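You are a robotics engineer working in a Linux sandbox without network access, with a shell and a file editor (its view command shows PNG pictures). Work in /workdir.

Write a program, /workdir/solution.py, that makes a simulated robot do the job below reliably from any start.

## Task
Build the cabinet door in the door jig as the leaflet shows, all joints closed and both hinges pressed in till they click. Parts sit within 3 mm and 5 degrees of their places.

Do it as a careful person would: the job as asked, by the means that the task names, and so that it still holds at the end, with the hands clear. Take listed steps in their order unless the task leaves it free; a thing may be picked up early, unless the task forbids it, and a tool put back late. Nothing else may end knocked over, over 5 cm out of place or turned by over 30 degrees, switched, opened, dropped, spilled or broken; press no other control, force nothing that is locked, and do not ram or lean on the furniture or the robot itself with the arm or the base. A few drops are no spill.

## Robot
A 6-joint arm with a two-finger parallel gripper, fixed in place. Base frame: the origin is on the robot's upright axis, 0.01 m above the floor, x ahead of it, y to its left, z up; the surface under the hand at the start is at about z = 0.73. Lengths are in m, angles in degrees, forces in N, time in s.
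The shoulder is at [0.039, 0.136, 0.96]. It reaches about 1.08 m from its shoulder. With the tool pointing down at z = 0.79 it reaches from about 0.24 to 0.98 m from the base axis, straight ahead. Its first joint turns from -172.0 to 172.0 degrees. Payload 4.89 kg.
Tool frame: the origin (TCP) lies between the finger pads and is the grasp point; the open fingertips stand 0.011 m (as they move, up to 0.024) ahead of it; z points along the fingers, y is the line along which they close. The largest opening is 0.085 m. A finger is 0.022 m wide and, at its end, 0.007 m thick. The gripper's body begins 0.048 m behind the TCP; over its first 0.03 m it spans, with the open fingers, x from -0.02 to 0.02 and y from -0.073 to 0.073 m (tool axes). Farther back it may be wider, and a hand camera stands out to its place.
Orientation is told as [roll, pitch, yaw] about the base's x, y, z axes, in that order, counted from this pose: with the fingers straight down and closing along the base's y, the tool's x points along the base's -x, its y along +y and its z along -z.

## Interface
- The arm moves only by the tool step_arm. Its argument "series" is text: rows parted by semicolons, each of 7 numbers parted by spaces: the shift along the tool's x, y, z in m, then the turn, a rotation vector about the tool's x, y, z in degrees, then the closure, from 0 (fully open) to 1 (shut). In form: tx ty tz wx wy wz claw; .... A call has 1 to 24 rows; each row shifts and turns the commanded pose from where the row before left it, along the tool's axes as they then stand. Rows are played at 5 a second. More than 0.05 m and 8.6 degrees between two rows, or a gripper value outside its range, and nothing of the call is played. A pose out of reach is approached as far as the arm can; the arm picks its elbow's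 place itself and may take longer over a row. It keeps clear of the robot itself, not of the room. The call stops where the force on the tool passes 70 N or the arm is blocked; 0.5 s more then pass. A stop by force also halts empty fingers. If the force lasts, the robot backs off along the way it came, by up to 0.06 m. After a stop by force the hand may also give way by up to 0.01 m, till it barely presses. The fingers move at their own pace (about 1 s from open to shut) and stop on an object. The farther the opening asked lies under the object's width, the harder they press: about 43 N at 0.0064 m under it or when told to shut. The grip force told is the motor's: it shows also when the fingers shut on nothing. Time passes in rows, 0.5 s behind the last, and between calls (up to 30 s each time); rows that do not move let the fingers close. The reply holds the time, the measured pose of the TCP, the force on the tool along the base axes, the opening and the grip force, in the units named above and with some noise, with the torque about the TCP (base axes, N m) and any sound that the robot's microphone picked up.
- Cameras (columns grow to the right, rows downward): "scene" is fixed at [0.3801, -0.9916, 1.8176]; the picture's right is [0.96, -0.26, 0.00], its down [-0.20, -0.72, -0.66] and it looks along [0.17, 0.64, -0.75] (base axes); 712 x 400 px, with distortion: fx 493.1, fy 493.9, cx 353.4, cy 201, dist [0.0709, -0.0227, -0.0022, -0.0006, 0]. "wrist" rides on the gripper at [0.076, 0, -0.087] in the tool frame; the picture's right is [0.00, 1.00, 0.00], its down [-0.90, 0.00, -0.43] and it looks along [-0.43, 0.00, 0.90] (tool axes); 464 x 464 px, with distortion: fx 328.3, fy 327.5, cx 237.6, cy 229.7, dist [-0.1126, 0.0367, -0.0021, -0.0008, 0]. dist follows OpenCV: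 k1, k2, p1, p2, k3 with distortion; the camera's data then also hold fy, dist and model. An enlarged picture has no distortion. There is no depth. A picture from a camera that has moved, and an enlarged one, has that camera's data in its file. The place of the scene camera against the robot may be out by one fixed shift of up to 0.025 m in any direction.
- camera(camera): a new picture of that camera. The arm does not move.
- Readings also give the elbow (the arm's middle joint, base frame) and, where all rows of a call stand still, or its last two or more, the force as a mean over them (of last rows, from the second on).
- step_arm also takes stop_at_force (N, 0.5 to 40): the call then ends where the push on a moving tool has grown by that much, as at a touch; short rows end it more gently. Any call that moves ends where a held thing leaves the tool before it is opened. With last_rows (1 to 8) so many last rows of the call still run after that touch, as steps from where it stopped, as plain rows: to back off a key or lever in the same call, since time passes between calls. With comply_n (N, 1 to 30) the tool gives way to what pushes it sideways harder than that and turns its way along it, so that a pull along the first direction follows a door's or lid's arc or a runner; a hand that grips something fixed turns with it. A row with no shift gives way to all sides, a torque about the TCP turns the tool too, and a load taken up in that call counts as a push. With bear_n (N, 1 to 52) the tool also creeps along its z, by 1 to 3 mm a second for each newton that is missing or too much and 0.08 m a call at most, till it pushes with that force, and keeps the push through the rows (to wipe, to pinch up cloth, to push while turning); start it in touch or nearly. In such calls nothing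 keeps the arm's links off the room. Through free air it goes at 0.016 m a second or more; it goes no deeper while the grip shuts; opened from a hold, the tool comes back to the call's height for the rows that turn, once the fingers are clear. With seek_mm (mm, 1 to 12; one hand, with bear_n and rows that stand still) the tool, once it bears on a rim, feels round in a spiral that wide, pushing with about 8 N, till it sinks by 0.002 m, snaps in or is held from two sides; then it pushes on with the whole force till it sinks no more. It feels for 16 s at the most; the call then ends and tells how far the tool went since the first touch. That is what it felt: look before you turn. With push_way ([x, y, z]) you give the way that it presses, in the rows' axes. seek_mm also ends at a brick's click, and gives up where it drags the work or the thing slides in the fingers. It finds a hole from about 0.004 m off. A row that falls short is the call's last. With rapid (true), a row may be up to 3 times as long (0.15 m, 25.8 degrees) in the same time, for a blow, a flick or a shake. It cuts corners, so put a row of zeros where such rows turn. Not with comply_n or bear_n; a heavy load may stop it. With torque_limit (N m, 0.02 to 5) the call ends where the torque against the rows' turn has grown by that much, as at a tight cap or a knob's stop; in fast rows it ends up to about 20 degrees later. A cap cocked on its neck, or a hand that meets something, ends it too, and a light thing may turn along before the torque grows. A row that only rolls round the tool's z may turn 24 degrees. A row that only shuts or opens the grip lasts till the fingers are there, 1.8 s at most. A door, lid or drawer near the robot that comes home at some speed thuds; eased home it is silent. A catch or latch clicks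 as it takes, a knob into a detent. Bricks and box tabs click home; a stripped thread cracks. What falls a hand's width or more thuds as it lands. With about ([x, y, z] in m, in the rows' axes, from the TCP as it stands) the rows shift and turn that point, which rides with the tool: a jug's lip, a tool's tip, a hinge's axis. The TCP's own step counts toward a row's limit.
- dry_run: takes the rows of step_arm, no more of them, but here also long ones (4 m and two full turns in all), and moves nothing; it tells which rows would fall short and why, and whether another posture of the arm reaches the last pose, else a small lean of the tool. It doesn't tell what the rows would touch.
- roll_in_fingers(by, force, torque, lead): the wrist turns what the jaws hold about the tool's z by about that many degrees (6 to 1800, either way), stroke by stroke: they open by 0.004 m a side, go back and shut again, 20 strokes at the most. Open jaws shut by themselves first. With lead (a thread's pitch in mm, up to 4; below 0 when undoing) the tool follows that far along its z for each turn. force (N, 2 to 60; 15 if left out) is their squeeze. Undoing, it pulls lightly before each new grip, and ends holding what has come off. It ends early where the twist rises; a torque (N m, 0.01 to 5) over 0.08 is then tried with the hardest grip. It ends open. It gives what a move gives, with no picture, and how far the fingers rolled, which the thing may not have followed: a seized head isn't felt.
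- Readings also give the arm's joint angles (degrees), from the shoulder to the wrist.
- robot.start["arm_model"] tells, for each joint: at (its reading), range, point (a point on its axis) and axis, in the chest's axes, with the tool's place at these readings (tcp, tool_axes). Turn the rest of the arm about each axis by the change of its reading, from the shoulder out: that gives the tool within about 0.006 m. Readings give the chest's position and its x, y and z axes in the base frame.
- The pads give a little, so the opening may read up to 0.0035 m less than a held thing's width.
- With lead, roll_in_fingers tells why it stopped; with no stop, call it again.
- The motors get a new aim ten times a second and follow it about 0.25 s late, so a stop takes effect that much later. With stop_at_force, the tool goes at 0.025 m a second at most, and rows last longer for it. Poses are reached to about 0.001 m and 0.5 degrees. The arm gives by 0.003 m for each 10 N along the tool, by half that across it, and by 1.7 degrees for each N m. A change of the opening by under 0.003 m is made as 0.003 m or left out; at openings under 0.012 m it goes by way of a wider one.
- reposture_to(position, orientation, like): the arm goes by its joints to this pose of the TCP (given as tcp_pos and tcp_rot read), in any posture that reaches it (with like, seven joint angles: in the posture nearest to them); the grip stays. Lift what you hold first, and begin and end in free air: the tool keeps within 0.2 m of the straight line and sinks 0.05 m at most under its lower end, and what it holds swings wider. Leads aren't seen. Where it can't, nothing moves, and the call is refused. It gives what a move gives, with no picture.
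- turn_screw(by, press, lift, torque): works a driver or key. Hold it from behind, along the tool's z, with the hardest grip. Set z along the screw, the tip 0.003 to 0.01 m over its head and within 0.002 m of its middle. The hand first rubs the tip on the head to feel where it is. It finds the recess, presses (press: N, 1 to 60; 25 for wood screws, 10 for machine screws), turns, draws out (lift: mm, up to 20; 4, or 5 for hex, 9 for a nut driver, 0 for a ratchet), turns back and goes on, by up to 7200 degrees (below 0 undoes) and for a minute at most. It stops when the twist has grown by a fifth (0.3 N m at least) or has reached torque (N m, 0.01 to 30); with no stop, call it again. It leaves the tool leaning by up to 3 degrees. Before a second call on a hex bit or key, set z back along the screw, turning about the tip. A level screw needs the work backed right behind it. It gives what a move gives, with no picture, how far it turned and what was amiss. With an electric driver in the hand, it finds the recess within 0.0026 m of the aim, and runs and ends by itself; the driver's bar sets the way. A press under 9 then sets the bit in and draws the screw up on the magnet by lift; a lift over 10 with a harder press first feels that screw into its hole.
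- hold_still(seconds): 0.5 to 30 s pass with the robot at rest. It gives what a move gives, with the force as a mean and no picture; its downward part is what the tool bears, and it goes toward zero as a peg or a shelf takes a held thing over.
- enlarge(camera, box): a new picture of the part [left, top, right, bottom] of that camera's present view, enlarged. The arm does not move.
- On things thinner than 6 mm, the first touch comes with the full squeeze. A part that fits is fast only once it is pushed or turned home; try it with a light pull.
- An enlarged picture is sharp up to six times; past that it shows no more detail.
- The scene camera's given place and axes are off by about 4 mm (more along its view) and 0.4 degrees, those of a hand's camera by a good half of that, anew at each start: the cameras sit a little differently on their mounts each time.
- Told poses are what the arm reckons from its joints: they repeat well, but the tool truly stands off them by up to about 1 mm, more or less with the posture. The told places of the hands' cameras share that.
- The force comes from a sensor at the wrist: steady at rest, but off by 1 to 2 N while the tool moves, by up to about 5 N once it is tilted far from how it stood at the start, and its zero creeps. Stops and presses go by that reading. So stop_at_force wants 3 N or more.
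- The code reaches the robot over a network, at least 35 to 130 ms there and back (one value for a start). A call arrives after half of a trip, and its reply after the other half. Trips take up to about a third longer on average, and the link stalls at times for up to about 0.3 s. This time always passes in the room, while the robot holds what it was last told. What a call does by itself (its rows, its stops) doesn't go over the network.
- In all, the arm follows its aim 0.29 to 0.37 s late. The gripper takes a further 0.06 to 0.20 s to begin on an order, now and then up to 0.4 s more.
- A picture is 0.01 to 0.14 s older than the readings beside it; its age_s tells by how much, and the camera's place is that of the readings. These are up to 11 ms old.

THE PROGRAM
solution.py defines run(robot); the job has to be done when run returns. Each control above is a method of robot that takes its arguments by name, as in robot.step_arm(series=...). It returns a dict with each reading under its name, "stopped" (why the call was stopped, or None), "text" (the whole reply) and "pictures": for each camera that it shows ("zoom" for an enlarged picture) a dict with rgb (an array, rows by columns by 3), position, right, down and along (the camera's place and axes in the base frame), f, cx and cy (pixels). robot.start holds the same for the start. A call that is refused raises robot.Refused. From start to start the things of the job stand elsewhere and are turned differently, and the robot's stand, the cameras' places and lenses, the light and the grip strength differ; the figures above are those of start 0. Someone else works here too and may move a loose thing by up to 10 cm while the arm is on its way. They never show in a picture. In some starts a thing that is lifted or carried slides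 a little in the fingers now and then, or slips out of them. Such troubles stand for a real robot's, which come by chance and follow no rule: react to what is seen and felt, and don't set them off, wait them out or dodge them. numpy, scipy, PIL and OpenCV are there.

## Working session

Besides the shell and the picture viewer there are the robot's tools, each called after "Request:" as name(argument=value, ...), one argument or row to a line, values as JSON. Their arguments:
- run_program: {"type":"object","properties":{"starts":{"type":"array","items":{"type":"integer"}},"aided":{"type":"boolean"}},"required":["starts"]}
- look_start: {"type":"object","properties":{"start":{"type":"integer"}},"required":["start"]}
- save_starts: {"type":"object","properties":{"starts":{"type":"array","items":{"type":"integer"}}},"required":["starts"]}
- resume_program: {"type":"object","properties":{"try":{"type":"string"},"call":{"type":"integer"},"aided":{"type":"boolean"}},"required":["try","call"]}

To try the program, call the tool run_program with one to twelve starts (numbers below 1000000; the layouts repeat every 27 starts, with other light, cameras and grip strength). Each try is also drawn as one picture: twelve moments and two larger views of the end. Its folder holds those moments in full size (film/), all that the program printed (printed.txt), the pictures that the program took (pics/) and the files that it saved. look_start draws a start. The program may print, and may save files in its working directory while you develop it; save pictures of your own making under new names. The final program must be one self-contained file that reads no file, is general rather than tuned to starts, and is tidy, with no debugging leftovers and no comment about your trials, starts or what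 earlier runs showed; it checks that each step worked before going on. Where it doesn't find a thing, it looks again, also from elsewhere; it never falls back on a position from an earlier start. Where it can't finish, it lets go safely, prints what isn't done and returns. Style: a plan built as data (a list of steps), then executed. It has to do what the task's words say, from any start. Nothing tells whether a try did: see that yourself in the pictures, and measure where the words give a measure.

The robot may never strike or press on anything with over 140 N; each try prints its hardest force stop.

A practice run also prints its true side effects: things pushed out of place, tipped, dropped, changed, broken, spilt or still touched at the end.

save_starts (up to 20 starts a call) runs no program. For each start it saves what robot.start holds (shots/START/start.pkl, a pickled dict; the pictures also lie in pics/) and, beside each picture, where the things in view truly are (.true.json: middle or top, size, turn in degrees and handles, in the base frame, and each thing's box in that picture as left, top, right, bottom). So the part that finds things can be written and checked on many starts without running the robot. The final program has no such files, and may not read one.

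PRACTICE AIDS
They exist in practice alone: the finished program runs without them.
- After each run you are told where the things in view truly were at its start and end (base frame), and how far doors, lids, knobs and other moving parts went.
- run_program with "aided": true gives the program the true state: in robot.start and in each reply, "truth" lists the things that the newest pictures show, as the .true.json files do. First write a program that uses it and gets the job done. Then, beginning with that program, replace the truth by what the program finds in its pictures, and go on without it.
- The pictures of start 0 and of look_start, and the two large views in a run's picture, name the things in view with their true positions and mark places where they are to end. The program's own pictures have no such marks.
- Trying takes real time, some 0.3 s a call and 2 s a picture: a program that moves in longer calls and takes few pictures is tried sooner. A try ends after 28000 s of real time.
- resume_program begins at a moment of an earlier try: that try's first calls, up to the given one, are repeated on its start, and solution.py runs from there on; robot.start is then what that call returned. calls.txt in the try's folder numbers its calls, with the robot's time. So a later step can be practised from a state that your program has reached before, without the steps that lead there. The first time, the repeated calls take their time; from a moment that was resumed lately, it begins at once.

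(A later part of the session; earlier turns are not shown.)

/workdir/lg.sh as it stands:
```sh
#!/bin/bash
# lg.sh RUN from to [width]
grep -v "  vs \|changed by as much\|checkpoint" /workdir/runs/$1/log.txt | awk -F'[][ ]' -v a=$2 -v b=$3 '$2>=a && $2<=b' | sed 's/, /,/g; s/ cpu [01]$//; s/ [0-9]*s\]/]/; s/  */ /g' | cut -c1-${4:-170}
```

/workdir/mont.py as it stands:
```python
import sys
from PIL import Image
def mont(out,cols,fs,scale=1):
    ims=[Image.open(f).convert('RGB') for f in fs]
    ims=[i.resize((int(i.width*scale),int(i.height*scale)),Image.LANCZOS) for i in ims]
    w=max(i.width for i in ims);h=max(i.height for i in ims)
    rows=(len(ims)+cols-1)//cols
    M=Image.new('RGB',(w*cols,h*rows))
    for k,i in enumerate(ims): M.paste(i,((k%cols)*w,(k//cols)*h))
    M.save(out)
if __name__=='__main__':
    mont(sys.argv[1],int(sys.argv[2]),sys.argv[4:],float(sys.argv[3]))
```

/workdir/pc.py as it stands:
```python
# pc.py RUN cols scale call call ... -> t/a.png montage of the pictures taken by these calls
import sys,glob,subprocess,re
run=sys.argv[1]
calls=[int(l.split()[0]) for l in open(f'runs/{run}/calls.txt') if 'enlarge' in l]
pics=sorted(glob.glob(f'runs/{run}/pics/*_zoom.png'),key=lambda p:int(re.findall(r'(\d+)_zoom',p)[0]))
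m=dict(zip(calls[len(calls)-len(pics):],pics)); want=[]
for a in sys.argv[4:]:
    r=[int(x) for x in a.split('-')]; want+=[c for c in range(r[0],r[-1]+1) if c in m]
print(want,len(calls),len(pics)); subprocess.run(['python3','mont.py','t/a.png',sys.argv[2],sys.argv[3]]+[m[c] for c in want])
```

View /workdir/t/a.png

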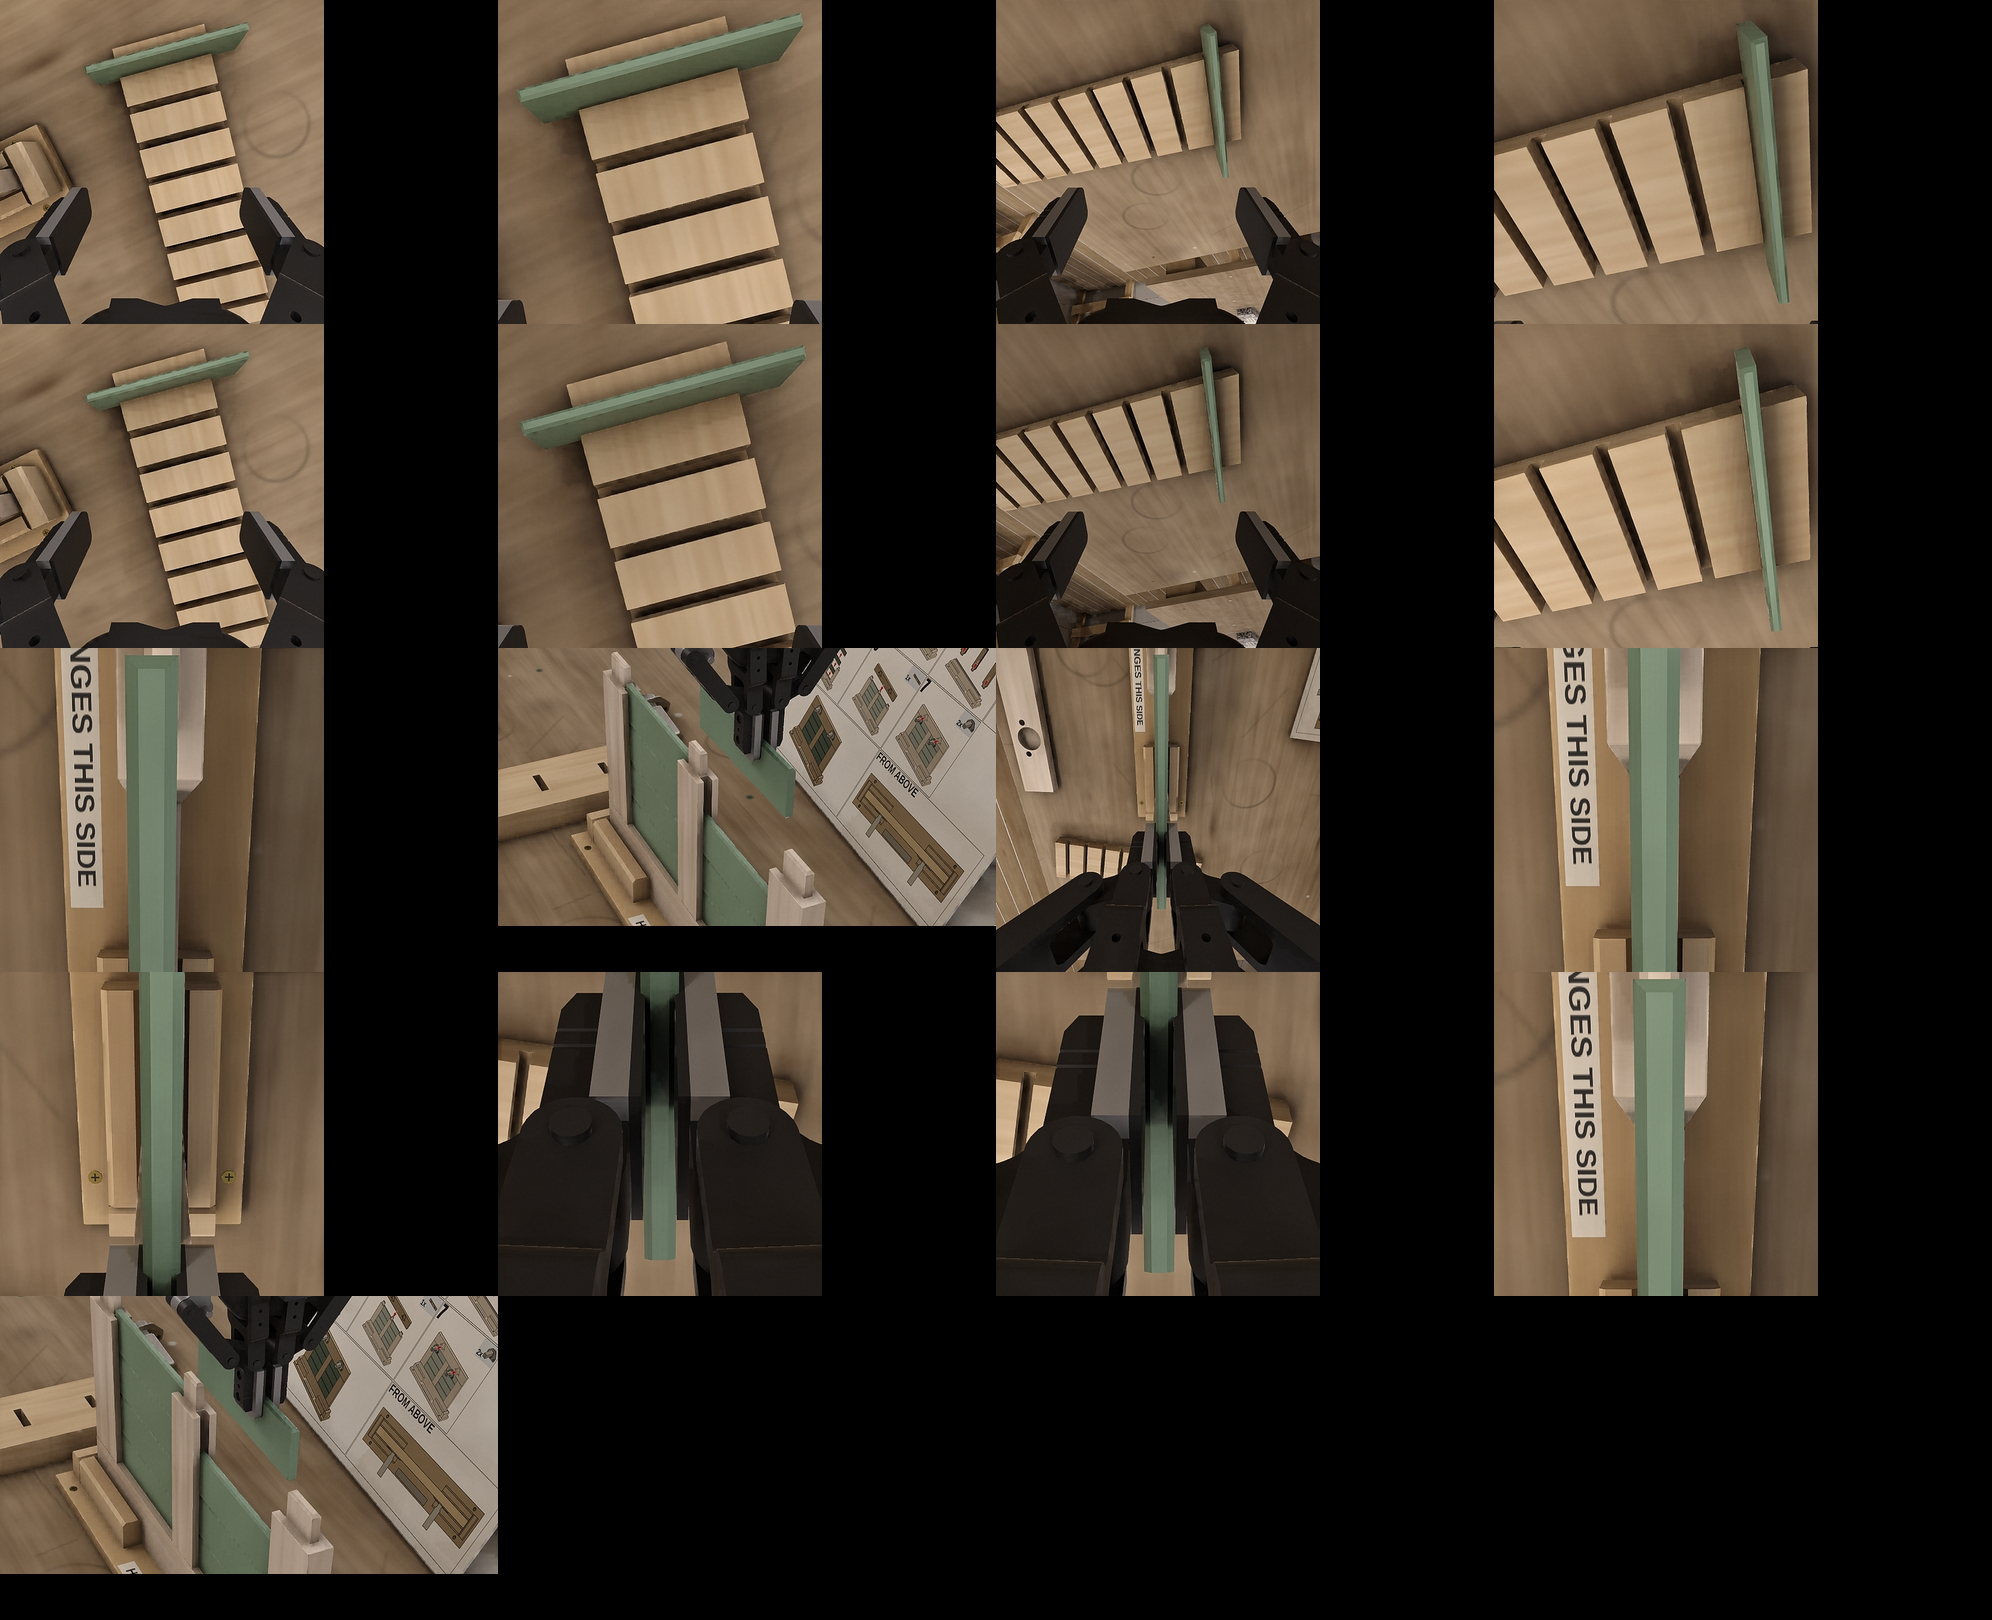

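```bash
cd /workdir && ./lg.sh 032_start31 905 945 170 | grep -v " door \|held"; grep "70 N\|passed" runs/032_start31/log.txt | cut -c1-200; ./lg.sh 032_start31 1090 1125 170 | grep -v " door \|held"; ./lg.sh 032_start31 1380 1480 170 | grep -v " door \|held\|true\|line_up\|lower"; echo; ./lg.sh 032_start32 380 432 170; python3 pc.py 032_start32 3 0.7 413-416 428-429
```

```text
[905] feed True [754.7,-51.1,785.5] [-13.48,179.26,-0.76] F [-0.8 -0.8 8. ] T [-0.17 -0.16 0.09]
[906] next_move end rail seat=None cost 0.2 grip [0.0,-17.1,-10.7] [-46.72,-46.72,-80.93] open 68 rock 0 cpu 2
[914] groove end rail 1.74
[914] refresh end rail [927.4,-8.7,742.7] [-27.38,-112.08,111.68] [0.4,-0.7,0.7]
[914] next_move end rail seat=None cost 0.2 grip [0.0,-17.1,10.7] [-90.73,-90.73,-52.38] open 68 rock 0 cpu 2
[919] PRINT fit the plain stile: the fingers met something beside the end rail
[920] next_move end rail seat=None cost 0.2 grip [0.0,-17.1,10.7] [-90.73,-90.73,-52.38] open 68 rock 0 cpu 2
[928] PRINT fit the plain stile: the end rail is not where it was
[939] find_missing [] [('end rail',[1.5,0.7,0.8])] cpu 4
[939] find_missing [] [('end rail',[1.5,0.7,0.8])]
[939] next_move end rail seat=None cost 0.2 grip [0.0,-16.0,-15.2] [-35.18,-35.18,-84.92] open 68 rock 0 cpu 2
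[1503 3488s]    ! stops so far: 1, the hardest at 70 N | stopped in row 3: the force on the tool passed its limit at 70 N (the readings are from after the stop); the commanded pose is now the measured
[1504 3490s]    ! stops so far: 1, the hardest at 70 N [-2.5, -3.6, 2.6] 0.0456
[1505 3491s]    ! stops so far: 1, the hardest at 70 N [-0.3, -1.6, -2.3] 0.0452
[1506 3533s]    ! stops so far: 1, the hardest at 70 N [-0.4, -2.0, -1.6] 0.0448
[1507 3535s]    ! stops so far: 1, the hardest at 70 N [0.1, -1.6, -1.2] 0.0452
[1508 3536s]    ! stops so far: 1, the hardest at 70 N [0.0, -1.8, -0.6] 0.0452
[1509 3537s]    ! stops so far: 1, the hardest at 70 N [0.2, -1.5, -0.5] 0.0851
[1512 3539s]    ! stops so far: 1, the hardest at 70 N [-0.1, -1.3, -0.4] 0.0851
[1513 3541s]    ! stops so far: 1, the hardest at 70 N [0.0, -1.5, -1.3] 0.0851
[1514 3544s]    ! stops so far: 1, the hardest at 70 N [-0.1, -1.3, -1.4] 0.0851
[1515 3545s]    ! stops so far: 1, the hardest at 70 N [-0.2, -1.5, -1.6] 0.0851
[1517 3606s]    ! stops so far: 1, the hardest at 70 N [-0.1, -1.5, -0.7] 0.0847
[1520 3610s]    ! stops so far: 1, the hardest at 70 N [-0.4, -1.3, -1.1] 0.0851
[1521 3611s]    ! stops so far: 1, the hardest at 70 N [-0.2, -1.5, -0.7] 0.0851
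[1524 3613s]    ! stops so far: 1, the hardest at 70 N [-0.1, -1.6, -0.8] 0.0851
[1525 3614s]    ! stops so far: 1, the hardest at 70 N [-0.1, -1.2, -1.1] 0.0851
[1527 3615s]    ! stops so far: 1, the hardest at 70 N [0.0, -1.4, -0.7] 0.0851
[1529 3618s]    ! stops so far: 1, the hardest at 70 N [-0.3, -2.2, -1.0] 0.0851
[1530 3619s]    ! stops so far: 1, the hardest at 70 N [-0.1, -1.6, -0.9] 0.0851
[1532 3623s]    ! stops so far: 1, the hardest at 70 N [0.1, -1.8, -1.0] 0.0851
[1533 3625s]    ! stops so far: 1, the hardest at 70 N [0.0, -1.5, -1.3] 0.0851
[1534 3626s]    ! stops so far: 1, the hardest at 70 N [-0.4, -1.7, -0.9] 0.0847
[1536 3664s]    ! stops so far: 1, the hardest at 70 N [-0.1, -1.7, -1.4] 0.0851
[1539 3669s]    ! stops so far: 1, the hardest at 70 N [-0.4, -1.2, -0.8] 0.0847
[1540 3670s]    ! stops so far: 1, the hardest at 70 N [0.3, -1.8, -1.4] 0.0851
[1543 3672s]    ! stops so far: 1, the hardest at 70 N [0.2, -1.8, -1.1] 0.0851
[1544 3673s]    ! stops so far: 1, the hardest at 70 N [-0.2, -0.8, -1.0] 0.0851
[1546 3676s]    ! stops so far: 1, the hardest at 70 N [-0.1, -1.5, -0.8] 0.0847
[1547 3676s]    ! stops so far: 1, the hardest at 70 N [0.0, -1.4, -0.7] 0.0851
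[1549 3680s]    ! stops so far: 1, the hardest at 70 N [0.3, -1.5, -1.2] 0.0851
[1550 3683s]    ! stops so far: 1, the hardest at 70 N [-0.1, -1.7, -1.2] 0.0851
[1551 3684s]    ! stops so far: 1, the hardest at 70 N [0.4, -1.3, -1.4] 0.0851
[1553 3725s]    ! stops so far: 1, the hardest at 70 N [-0.6, -1.8, -1.1] 0.0847
[1556 3729s]    ! stops so far: 1, the hardest at 70 N [-0.3, -1.6, -1.0] 0.0847
[1557 3731s]    ! stops so far: 1, the hardest at 70 N [-0.1, -1.6, -1.0] 0.0851
[1558 3733s]    ! stops so far: 1, the hardest at 70 N [0.2, -1.3, -0.9] 0.0851
[1561 3773s]    ! stops so far: 1, the hardest at 70 N [-0.5, -1.5, -1.3] 0.0448
[1562 3775s]    ! stops so far: 1, the hardest at 70 N [-0.3, -1.5, -2.1] 0.0452
[1563 3777s]    ! stops so far: 1, the hardest at 70 N [-0.5, -1.4, -1.9] 0.0448
[1564 3778s]    ! stops so far: 1, the hardest at 70 N [-0.3, -1.1, -1.7] 0.0448
[1565 3780s]    ! stops so far: 1, the hardest at 70 N | stopped in row 10: the force on the tool changed by as much as was asked; the commanded pose now lies on the row's line, as far along as the to
[1566 3781s]    ! stops so far: 1, the hardest at 70 N [-0.6, -1.0, -1.0] 0.0452
[1567 3783s]    ! stops so far: 1, the hardest at 70 N [-2.1, -1.1, 1.5] 0.0452
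[1568 3784s]    ! stops so far: 1, the hardest at 70 N [-1.3, -2.0, 0.9] 0.0452
[1569 3786s]    ! stops so far: 1, the hardest at 70 N [-0.6, -1.4, 0.0] 0.0452
[1570 3787s]    ! stops so far: 1, the hardest at 70 N [-0.6, -1.1, -1.8] 0.0452
[1571 3789s]    ! stops so far: 1, the hardest at 70 N [-0.4, -1.1, -2.3] 0.0452
[1572 3827s]    ! stops so far: 1, the hardest at 70 N [-0.3, -0.5, -0.7] 0.0448
[1573 3828s]    ! stops so far: 1, the hardest at 70 N [0.0, -0.9, -0.9] 0.0452
[1574 3828s]    ! stops so far: 1, the hardest at 70 N [0.2, -0.7, -1.0] 0.0851
[1577 3832s]    ! stops so far: 1, the hardest at 70 N [0.0, -1.1, -0.5] 0.0847
[1578 3833s]    ! stops so far: 1, the hardest at 70 N [-0.2, -1.1, -0.4] 0.0847
[1581 3835s]    ! stops so far: 1, the hardest at 70 N [-0.4, -1.1, -0.3] 0.0847
[1582 3837s]    ! stops so far: 1, the hardest at 70 N [0.0, -0.7, -0.7] 0.0847
[1583 3838s]    ! stops so far: 1, the hardest at 70 N [-0.1, -0.4, -0.7] 0.0851
[1585 3841s]    ! stops so far: 1, the hardest at 70 N [-0.1, -1.1, -1.2] 0.0851
[1586 3842s]    ! stops so far: 1, the hardest at 70 N [0.0, -0.9, -1.2] 0.0847
[1588 3879s]    ! stops so far: 1, the hardest at 70 N [0.2, -1.3, -1.4] 0.0847
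[1591 3883s]    ! stops so far: 1, the hardest at 70 N [0.1, -1.0, -0.3] 0.0847
[1592 3884s]    ! stops so far: 1, the hardest at 70 N [-0.3, -1.1, -0.6] 0.0851
[1595 3919s]    ! stops so far: 1, the hardest at 70 N [-0.4, -0.9, -1.6] 0.0452
[1596 3920s]    ! stops so far: 1, the hardest at 70 N [-0.7, -1.2, -1.7] 0.0448
[1597 3921s]    ! stops so far: 1, the hardest at 70 N [-0.2, -1.1, -1.3] 0.0448
[1598 3922s]    ! stops so far: 1, the hardest at 70 N | stopped in row 6: the force on the tool changed by as much as was asked; the commanded pose now lies on the row's line, as far along as the too
[1599 3923s]    ! stops so far: 1, the hardest at 70 N [-0.7, -1.0, 0.9] 0.0452
[1600 3924s]    ! stops so far: 1, the hardest at 70 N [-1.3, -1.5, 2.4] 0.0452
[1601 3926s]    ! stops so far: 1, the hardest at 70 N [-1.0, -1.0, 3.3] 0.0452
[1602 3927s]    ! stops so far: 1, the hardest at 70 N [-1.9, -0.9, 5.2] 0.0452
[1603 3929s]    ! stops so far: 1, the hardest at 70 N [-1.7, 1.0, 1.8] 0.0452
[1604 3930s]    ! stops so far: 1, the hardest at 70 N [-0.8, -0.7, -1.8] 0.0452
[1605 3970s]    ! stops so far: 1, the hardest at 70 N [-0.1, -1.1, -1.4] 0.0448
[1606 3971s]    ! stops so far: 1, the hardest at 70 N [-0.4, -1.2, -1.5] 0.0847
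[1609 3975s]    ! stops so far: 1, the hardest at 70 N [-0.3, -0.8, -1.1] 0.0847
[1610 3977s]    ! stops so far: 1, the hardest at 70 N [-0.2, -1.0, -0.8] 0.0847
[1611 3979s]    ! stops so far: 1, the hardest at 70 N [0.2, -0.9, -0.5] 0.0847
[1614 3981s]    ! stops so far: 1, the hardest at 70 N [0.0, -0.8, -0.6] 0.0847
[1615 3983s]    ! stops so far: 1, the hardest at 70 N [-0.4, -0.9, -0.7] 0.0851
[1616 3984s]    ! stops so far: 1, the hardest at 70 N [-0.3, -1.0, -0.9] 0.0847
[1618 3987s]    ! stops so far: 1, the hardest at 70 N [-0.2, -1.0, -0.9] 0.0847
[1619 3987s]    ! stops so far: 1, the hardest at 70 N [-0.2, -1.0, -0.7] 0.0847
[1621 4021s]    ! stops so far: 1, the hardest at 70 N [-0.3, -0.9, -0.8] 0.0847
[1624 4025s]    ! stops so far: 1, the hardest at 70 N [-0.4, -0.8, -0.9] 0.0847
[1625 4025s]    ! stops so far: 1, the hardest at 70 N [-0.3, -1.2, -1.0] 0.0847
[1628 4060s]    ! stops so far: 1, the hardest at 70 N [-0.5, -0.9, -1.4] 0.0448
[1629 4060s]    ! stops so far: 1, the hardest at 70 N [-0.4, -1.0, -1.7] 0.0452
[1630 4061s]    ! stops so far: 1, the hardest at 70 N [-0.3, -1.0, -1.6] 0.0448
[1631 4063s]    ! stops so far: 1, the hardest at 70 N | stopped in row 12: the force on the tool changed by as much as was asked; the commanded pose now lies on the row's line, as far along as the to
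[1632 4064s]    ! stops so far: 1, the hardest at 70 N [0.0, -1.2, 0.8] 0.0452
[1633 4065s]    ! stops so far: 1, the hardest at 70 N [-1.5, -1.8, 3.8] 0.0452
[1634 4067s]    ! stops so far: 1, the hardest at 70 N [1.0, -1.6, 3.4] 0.0452
[1635 4068s]    ! stops so far: 1, the hardest at 70 N [-5.3, -1.0, 9.0] 0.0452
[1636 4070s]    ! stops so far: 1, the hardest at 70 N [-1.9, 1.2, 3.5] 0.0456
[1637 4071s]    ! stops so far: 1, the hardest at 70 N [-0.6, -1.0, -2.1] 0.0452
[1638 4111s]    ! stops so far: 1, the hardest at 70 N [-0.2, -1.3, -0.6] 0.0452
[1639 4112s]    ! stops so far: 1, the hardest at 70 N [-0.4, -1.1, -0.7] 0.0851
[1642 4116s]    ! stops so far: 1, the hardest at 70 N [-0.3, -1.3, -0.3] 0.0847
[1643 4118s]    ! stops so far: 1, the hardest at 70 N [-0.1, -1.2, -0.4] 0.0851
[1644 4119s]    ! stops so far: 1, the hardest at 70 N [-0.2, -1.5, -0.4] 0.0851
[1647 4121s]    ! stops so far: 1, the hardest at 70 N [0.4, -1.3, -0.4] 0.0851
[1648 4123s]    ! stops so far: 1, the hardest at 70 N [0.1, -1.3, -0.9] 0.0851
[1649 4125s]    ! stops so far: 1, the hardest at 70 N [0.0, -1.4, -0.9] 0.0847
[1650 4126s]    ! stops so far: 1, the hardest at 70 N [0.0, -0.9, -1.2] 0.0851
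[1652 4195s]    ! stops so far: 1, the hardest at 70 N [-0.1, -1.3, -0.3] 0.0851
[1653 4198s]    ! stops so far: 1, the hardest at 70 N [-0.7, -1.2, -0.6] 0.0851
[1654 4199s]    ! stops so far: 1, the hardest at 70 N [-0.1, -1.3, -0.6] 0.0851
[1657 4201s]    ! stops so far: 1, the hardest at 70 N [0.2, -1.3, -0.7] 0.0851
[1658 4204s]    ! stops so far: 1, the hardest at 70 N [-0.1, -1.0, -0.6] 0.0851
[1659 4207s]    ! stops so far: 1, the hardest at 70 N [0.0, -0.8, -1.1] 0.0851
[1660 4208s]    ! stops so far: 1, the hardest at 70 N [-0.3, -0.8, -0.9] 0.0851
[1662 4246s]    ! stops so far: 1, the hardest at 70 N [0.1, -1.3, -0.5] 0.0851
[1665 4251s]    ! stops so far: 1, the hardest at 70 N [-0.2, -1.2, -0.4] 0.0847
[1666 4254s]    ! stops so far: 1, the hardest at 70 N [0.0, -0.7, -0.3] 0.0851
[1667 4256s]    ! stops so far: 1, the hardest at 70 N [-0.1, -0.9, 0.1] 0.0847
[1670 4296s]    ! stops so far: 1, the hardest at 70 N [0.0, -0.8, -0.7] 0.0448
[1671 4299s]    ! stops so far: 1, the hardest at 70 N [0.1, -0.6, -1.4] 0.0452
[1672 4300s]    ! stops so far: 1, the hardest at 70 N [-0.7, -1.3, -1.4] 0.0448
[1673 4301s]    ! stops so far: 1, the hardest at 70 N [-0.2, -1.2, -1.4] 0.0448
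[1674 4303s]    ! stops so far: 1, the hardest at 70 N | stopped in row 11: the force on the tool changed by as much as was asked; the commanded pose now lies on the row's line, as far along as the to
[1675 4305s]    ! stops so far: 1, the hardest at 70 N [-0.6, -1.0, -0.3] 0.0452
[1676 4307s]    ! stops so far: 1, the hardest at 70 N [-1.0, -1.7, 2.9] 0.0452
[1677 4308s]    ! stops so far: 1, the hardest at 70 N [-0.6, -2.6, 3.0] 0.0452
[1678 4310s]    ! stops so far: 1, the hardest at 70 N [-1.3, -1.1, 5.6] 0.0452
[1679 4312s]    ! stops so far: 1, the hardest at 70 N [-0.1, -1.1, -1.7] 0.0448
[1680 4313s]    ! stops so far: 1, the hardest at 70 N [-0.4, -0.5, -1.7] 0.0452
[1681 4346s]    ! stops so far: 1, the hardest at 70 N [0.0, -1.0, -0.6] 0.0448
[1682 4347s]    ! stops so far: 1, the hardest at 70 N [0.1, -1.1, -0.5] 0.0847
[1685 4350s]    ! stops so far: 1, the hardest at 70 N [0.1, -1.0, -0.3] 0.0847
[1686 4351s]    ! stops so far: 1, the hardest at 70 N [-0.3, -0.9, -0.5] 0.0847
[1689 4352s]    ! stops so far: 1, the hardest at 70 N [-0.2, -0.9, -0.2] 0.0847
[1690 4353s]    ! stops so far: 1, the hardest at 70 N [-0.1, -0.7, -0.2] 0.0847
[1692 4356s]    ! stops so far: 1, the hardest at 70 N [0.6, -1.0, -0.5] 0.0847
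[1693 4356s]    ! stops so far: 1, the hardest at 70 N [-0.1, -1.6, -0.4] 0.0847
[1695 4359s]    ! stops so far: 1, the hardest at 70 N [0.3, -1.1, -0.4] 0.0847
[1696 4362s]    ! stops so far: 1, the hardest at 70 N [-0.1, -0.9, -0.7] 0.0851
[1697 4363s]    ! stops so far: 1, the hardest at 70 N [-0.1, -1.1, -0.4] 0.0847
[1699 4400s]    ! stops so far: 1, the hardest at 70 N [-0.4, -1.0, -0.5] 0.0847
[1702 4403s]    ! stops so far: 1, the hardest at 70 N [-0.3, -1.0, -0.4] 0.0847
[1703 4404s]    ! stops so far: 1, the hardest at 70 N [-0.5, -0.7, -0.6] 0.0847
[1706 4443s]    ! stops so far: 1, the hardest at 70 N [-0.7, -0.8, -1.4] 0.0448
[1707 4444s]    ! stops so far: 1, the hardest at 70 N [-0.2, -0.9, -1.1] 0.0448
[1708 4445s]    ! stops so far: 1, the hardest at 70 N [-0.4, -1.3, -1.3] 0.0448
[1709 4448s]    ! stops so far: 1, the hardest at 70 N | stopped in row 12: the force on the tool changed by as much as was asked; the commanded pose now lies on the row's line, as far along as the to
[1710 4449s]    ! stops so far: 1, the hardest at 70 N [-1.2, -1.7, 2.2] 0.0452
[1711 4451s]    ! stops so far: 1, the hardest at 70 N [-1.1, -1.1, 2.3] 0.0452
[1712 4453s]    ! stops so far: 1, the hardest at 70 N [1.2, -1.7, 2.8] 0.0452
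[1713 4455s]    ! stops so far: 1, the hardest at 70 N [-1.1, -1.2, 4.8] 0.0452
[1714 4457s]    ! stops so far: 1, the hardest at 70 N [-0.4, -1.4, -1.7] 0.0448
[1715 4458s]    ! stops so far: 1, the hardest at 70 N [-0.5, -0.8, -1.7] 0.0448
[1716 4493s]    ! stops so far: 1, the hardest at 70 N [-0.2, -1.1, -0.5] 0.0448
[1717 4494s]    ! stops so far: 1, the hardest at 70 N [0.0, -1.0, -0.5] 0.0847
[1720 4497s]    ! stops so far: 1, the hardest at 70 N [0.0, -1.0, -0.2] 0.0847
[1721 4498s]    ! stops so far: 1, the hardest at 70 N [-0.2, -1.1, -0.6] 0.0847
[1724 4500s]    ! stops so far: 1, the hardest at 70 N [0.1, -0.6, -0.8] 0.0847
[1725 4501s]    ! stops so far: 1, the hardest at 70 N [0.5, -0.9, -0.3] 0.0847
[1727 4504s]    ! stops so far: 1, the hardest at 70 N [-0.3, -0.5, -0.9] 0.0847
[1728 4505s]    ! stops so far: 1, the hardest at 70 N [-0.1, -1.0, -0.4] 0.0847
[1730 4508s]    ! stops so far: 1, the hardest at 70 N [-0.2, -1.2, -0.8] 0.0847
[1731 4511s]    ! stops so far: 1, the hardest at 70 N [0.0, -0.6, -0.9] 0.0851
[1732 4512s]    ! stops so far: 1, the hardest at 70 N [0.1, -1.0, -0.7] 0.0847
[1734 4546s]    ! stops so far: 1, the hardest at 70 N [-0.1, -1.2, -0.6] 0.0847
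[1737 4550s]    ! stops so far: 1, the hardest at 70 N [-0.3, -1.0, -0.6] 0.0847
[1738 4552s]    ! stops so far: 1, the hardest at 70 N [0.2, -1.1, -0.1] 0.0847
[1739 4554s]    ! stops so far: 1, the hardest at 70 N [0.4, -1.0, -0.4] 0.0847
[1742 4588s]    ! stops so far: 1, the hardest at 70 N [-0.2, -0.7, -0.8] 0.0448
[1743 4590s]    ! stops so far: 1, the hardest at 70 N [-0.4, -0.7, -2.0] 0.0448
[1744 4591s]    ! stops so far: 1, the hardest at 70 N [-0.4, -1.3, -1.1] 0.0448
[1745 4592s]    ! stops so far: 1, the hardest at 70 N [-0.7, -0.6, -1.2] 0.0448
[1746 4593s]    ! stops so far: 1, the hardest at 70 N | stopped in row 11: the force on the tool changed by as much as was asked; the commanded pose now lies on the row's line, as far along as the to
[1747 4594s]    ! stops so far: 1, the hardest at 70 N [-1.7, -1.5, 1.9] 0.0452
[1748 4595s]    ! stops so far: 1, the hardest at 70 N [-1.7, -0.7, 3.2] 0.0452
[1749 4597s]    ! stops so far: 1, the hardest at 70 N [-3.2, -0.8, 6.5] 0.0452
[1750 4598s]    ! stops so far: 1, the hardest at 70 N [-0.4, -0.8, -1.7] 0.0448
[1751 4599s]    ! stops so far: 1, the hardest at 70 N [-0.7, -1.0, -1.3] 0.0448
[1752 4636s]    ! stops so far: 1, the hardest at 70 N [-0.3, -1.4, -0.7] 0.0448
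[1753 4637s]    ! stops so far: 1, the hardest at 70 N [-0.4, -1.1, -0.7] 0.0847
[1756 4640s]    ! stops so far: 1, the hardest at 70 N [0.0, -0.6, -0.2] 0.0847
[1757 4642s]    ! stops so far: 1, the hardest at 70 N [-0.1, -0.8, -0.5] 0.0847
[1758 4644s]    ! stops so far: 1, the hardest at 70 N [0.2, -1.2, 0.3] 0.0847
[1761 4645s]    ! stops so far: 1, the hardest at 70 N [-0.1, -1.3, 0.0] 0.0847
[1762 4648s]    ! stops so far: 1, the hardest at 70 N [-0.2, -0.8, -0.4] 0.0847
[1763 4650s]    ! stops so far: 1, the hardest at 70 N [-0.2, -0.9, -1.1] 0.0847
[1764 4651s]    ! stops so far: 1, the hardest at 70 N [-0.3, -0.7, -1.0] 0.0847
[1766 4683s]    ! stops so far: 1, the hardest at 70 N [0.0, -1.1, -0.7] 0.0847
[1769 4687s]    ! stops so far: 1, the hardest at 70 N [-0.8, -1.1, -0.5] 0.0847
[1770 4689s]    ! stops so far: 1, the hardest at 70 N [-0.1, -1.0, -0.3] 0.0847
[1771 4690s]    ! stops so far: 1, the hardest at 70 N [-0.2, -1.0, -0.2] 0.0847
[1774 4726s]    ! stops so far: 1, the hardest at 70 N [-0.1, -0.6, -0.7] 0.0448
[1775 4728s]    ! stops so far: 1, the hardest at 70 N [-0.4, -0.8, -1.7] 0.0448
[1776 4729s]    ! stops so far: 1, the hardest at 70 N [-0.6, -0.8, -1.4] 0.0448
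[1777 4729s]    ! stops so far: 1, the hardest at 70 N [-0.4, -1.2, -1.1] 0.0448
[1778 4731s]    ! stops so far: 1, the hardest at 70 N | stopped in row 12: the force on the tool changed by as much as was asked; the commanded pose now lies on the row's line, as far along as the to
[1779 4732s]    ! stops so far: 1, the hardest at 70 N [-0.5, -1.4, 1.1] 0.0452
[1780 4733s]    ! stops so far: 1, the hardest at 70 N [-1.2, -1.2, 2.7] 0.0452
[1781 4734s]    ! stops so far: 1, the hardest at 70 N [-1.4, -1.4, 3.9] 0.0452
[1782 4735s]    ! stops so far: 1, the hardest at 70 N [-0.8, -1.5, 5.1] 0.0452
[1783 4737s]    ! stops so far: 1, the hardest at 70 N [-0.2, -1.0, -1.4] 0.0448
[1784 4738s]    ! stops so far: 1, the hardest at 70 N [-0.4, -0.8, -1.8] 0.0448
[1785 4770s]    ! stops so far: 1, the hardest at 70 N [0.3, -1.4, -0.5] 0.0448
[1786 4771s]    ! stops so far: 1, the hardest at 70 N [0.1, -1.4, -0.6] 0.0847
[1789 4774s]    ! stops so far: 1, the hardest at 70 N [-0.6, -1.0, -0.5] 0.0851
[1790 4775s]    ! stops so far: 1, the hardest at 70 N [-0.1, -0.7, -0.3] 0.0847
[1793 4778s]    ! stops so far: 1, the hardest at 70 N [-0.4, -0.5, 0.1] 0.0847
[1794 4778s]    ! stops so far: 1, the hardest at 70 N [-0.3, -0.8, 0.1] 0.0847
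[1095] groove end rail 0.82
[1095] refresh end rail [868.8,275.4,742.6] [-87.68,-23.32,22.83] [0.8,0.4,0.6]
[1095] next_move end rail seat=True cost 0.4 grip [0.0,16.6,-14.4] [80.18,80.18,-61.52] open 68 rock 0
[1101] take gap 50.0/50.0
[1109] groove end rail 0.91
[1117] groove end rail 0.92
[1117] line_up goal [-1.0,0.2,1.1] [-0.14,0.12,-0.05] at [-1.0,0.7,27.6] [-0.27,0.05,-0.1] cpu 2
[1118] feed False [776.9,-358.7,852.0] [3.43,99.46,-3.3] F [-0.7 -1.4 -3.3] T [-0.1 -0.44 0.2 ]
[1119] lower True [170.7,-0.6,123.2] [-0.16,-0.43,179.8] [1.3,-0.5,-3.2] cpu 2
[1382] joined right slat 1 True home 0.93 else 0.87
[1382] inspect right slat 1 None None
[1382] STEP fit the right slat 2 t=2711
[1382] next_move slat seat=True cost 0.1 grip [0.0,0.0,28.0] [0.0,180.0,0.0] open 24 rock 0
[1388] refresh slat [623.0,-515.3,762.3] [122.67,124.22,2.55] [2.0,0.7,0.3]
[1388] next_move slat seat=True cost 0.1 grip [0.0,0.0,28.0] [0.0,180.0,0.0] open 24 rock 0
[1391] PRINT fit the right slat 2: the slat is not seen under the fingers
[1392] next_move slat seat=True cost 0.1 grip [0.0,0.0,28.0] [0.0,180.0,0.0] open 24 rock 0
[1399] refresh slat [621.7,-516.1,764.3] [-6.83,-7.38,91.73] [0.7,-0.1,2.3]
[1399] next_move slat seat=True cost 0.1 grip [0.0,0.0,28.0] [0.0,180.0,0.0] open 24 rock 0
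[1405] take gap 6.1/6.0
[1424] feed True [802.0,-272.8,885.0] [130.04,123.41,0.63] F [-0.7 -0.6 -0.3] T [ 0.03 -0.04 0.04]
[1432] joined right slat 2 True home 0.92 else 0.94
[1432] inspect right slat 2 None None
[1432] STEP fit the right slat 3 t=2793
[1432] next_move slat ('[862.9,-510.0,805.0] [-171.09,-2.88,-53.95]',0.045,array([0.08 ,0.003,0. ])) cpu 2
[1439] refresh slat [875.9,-510.5,764.9] [0.01,-0.28,91.9] [-0.1,-0.5,2.9]
[1439] next_move slat ('[863.1,-510.9,805.2] [-171.1,-2.84,-53.95]',0.045,array([0.08 ,0.003,0. ])) cpu 2
[1442] feed False [863.4,-511.2,801.7] [-171.17,-2.99,-53.64] F [-0.4 -2.1 -1.1] T [ 0.21 -0.08 0.18]
[1446] touch_down tip 46.4 F [-1.1 -0.8 5. ]
[1447] feed True [942.1,-509.0,801.2] [-171.27,-3.05,-53.84] F [-4. -2.4 5.1] T [ 0.15 -0.22 0.12]
[1448] next_move slat ('[942.2,-508.7,805.2] [-171.1,-2.84,-53.95]',0.045,array([-0.03 ,-0.001, 0. ])) cpu 10
[1457] refresh slat [957.5,-511.4,765.1] [-5.39,-3.12,91.25] [4.5,-0.4,3.1]
[1457] next_move slat ('[944.7,-511.7,806.9] [-171.3,-1.88,-54.01]',0.045,array([-0.03 ,-0.001, 0. ])) cpu 10
[1462] feed False [944.3,-512.5,803.6] [-171.27,-2.19,-54.17] F [-0.7 -1.9 -1.5] T [ 0.17 -0.16 0.16]
[1466] touch_down tip 47.7 F [-1.2 -2. 3.8]
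[1467] feed True [915.0,-512.0,799.1] [-171.31,-2.15,-54.35] F [ 1.2 -1. -1.3] T [ 0.12 -0.19 0.12]
[1468] next_move slat ('[915.5,-511.4,806.9] [-171.3,-1.88,-54.01]',0.045,array([0.03 ,0.001,0. ])) cpu 15
[1476] PRINT fit the right slat 3: the slat is not where it was

[380] refresh plain stile [747.2,-164.8,771.3] [-0.08,-0.17,-80.39] [0.2,0.2,1.3]
[380] next_move plain stile seat=True cost 0.0 grip [30.0,0.0,27.3] [0.0,180.0,0.0] open 37 rock 0
[386] take gap 18.7/19.0
[387] DROP plain stile [25.9,-28.5,114.9] [-0.15,0.3,3.56] row 3 of 8
[390] PRINT fit the plain stile: the plain stile slipped out of the fingers
[395] door [-0.1,0.1,0.1] [0.04,-0.02,0.01] side [ 0. -0.2 0.3] []
[395] joined plain stile False home 0.25 else 0.23
[398] door [0.2,0.0,-0.3] [0.02,-0.07,-0.02] side [ 0. -0.2 0.2] []
[398] joined plain stile False home 0.21 else 0.26
[401] door [-0.5,0.0,0.6] [0.05,-0.02,0.04] side [ 0. -0.2 0.2] []
[401] joined plain stile False home 0.29 else 0.27
[401] PRINT fit the plain stile: the plain stile is not in its seat
[412] find_missing [] [('plain stile',[5.9,-2.3,35.8])] cpu 8
[412] find_missing [] [('plain stile',[5.9,-2.3,35.8])]
[412] next_move plain stile seat=[0.0,-38.0,26.4] [-30.0,0.0,0.0] cost 0.0 grip [0.0,-19.0,0.0] [0.0,127.28,127.28] open 68 rock 0 cpu 23
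[416] PRINT fit the plain stile: the plain stile is not where it was
[427] find_missing [] [('plain stile',[2.3,-2.2,36.8])] cpu 8
[427] find_missing [] [('plain stile',[2.3,-2.2,36.8])]
[427] next_move plain stile seat=[0.0,-38.0,26.4] [-30.0,0.0,0.0] cost 0.0 grip [0.0,-19.0,0.0] [0.0,127.28,127.28] open 68 rock 0 cpu 21
[431] PRINT fit the plain stile: the plain stile is not where it was
[414, 416, 429] 259 259
```

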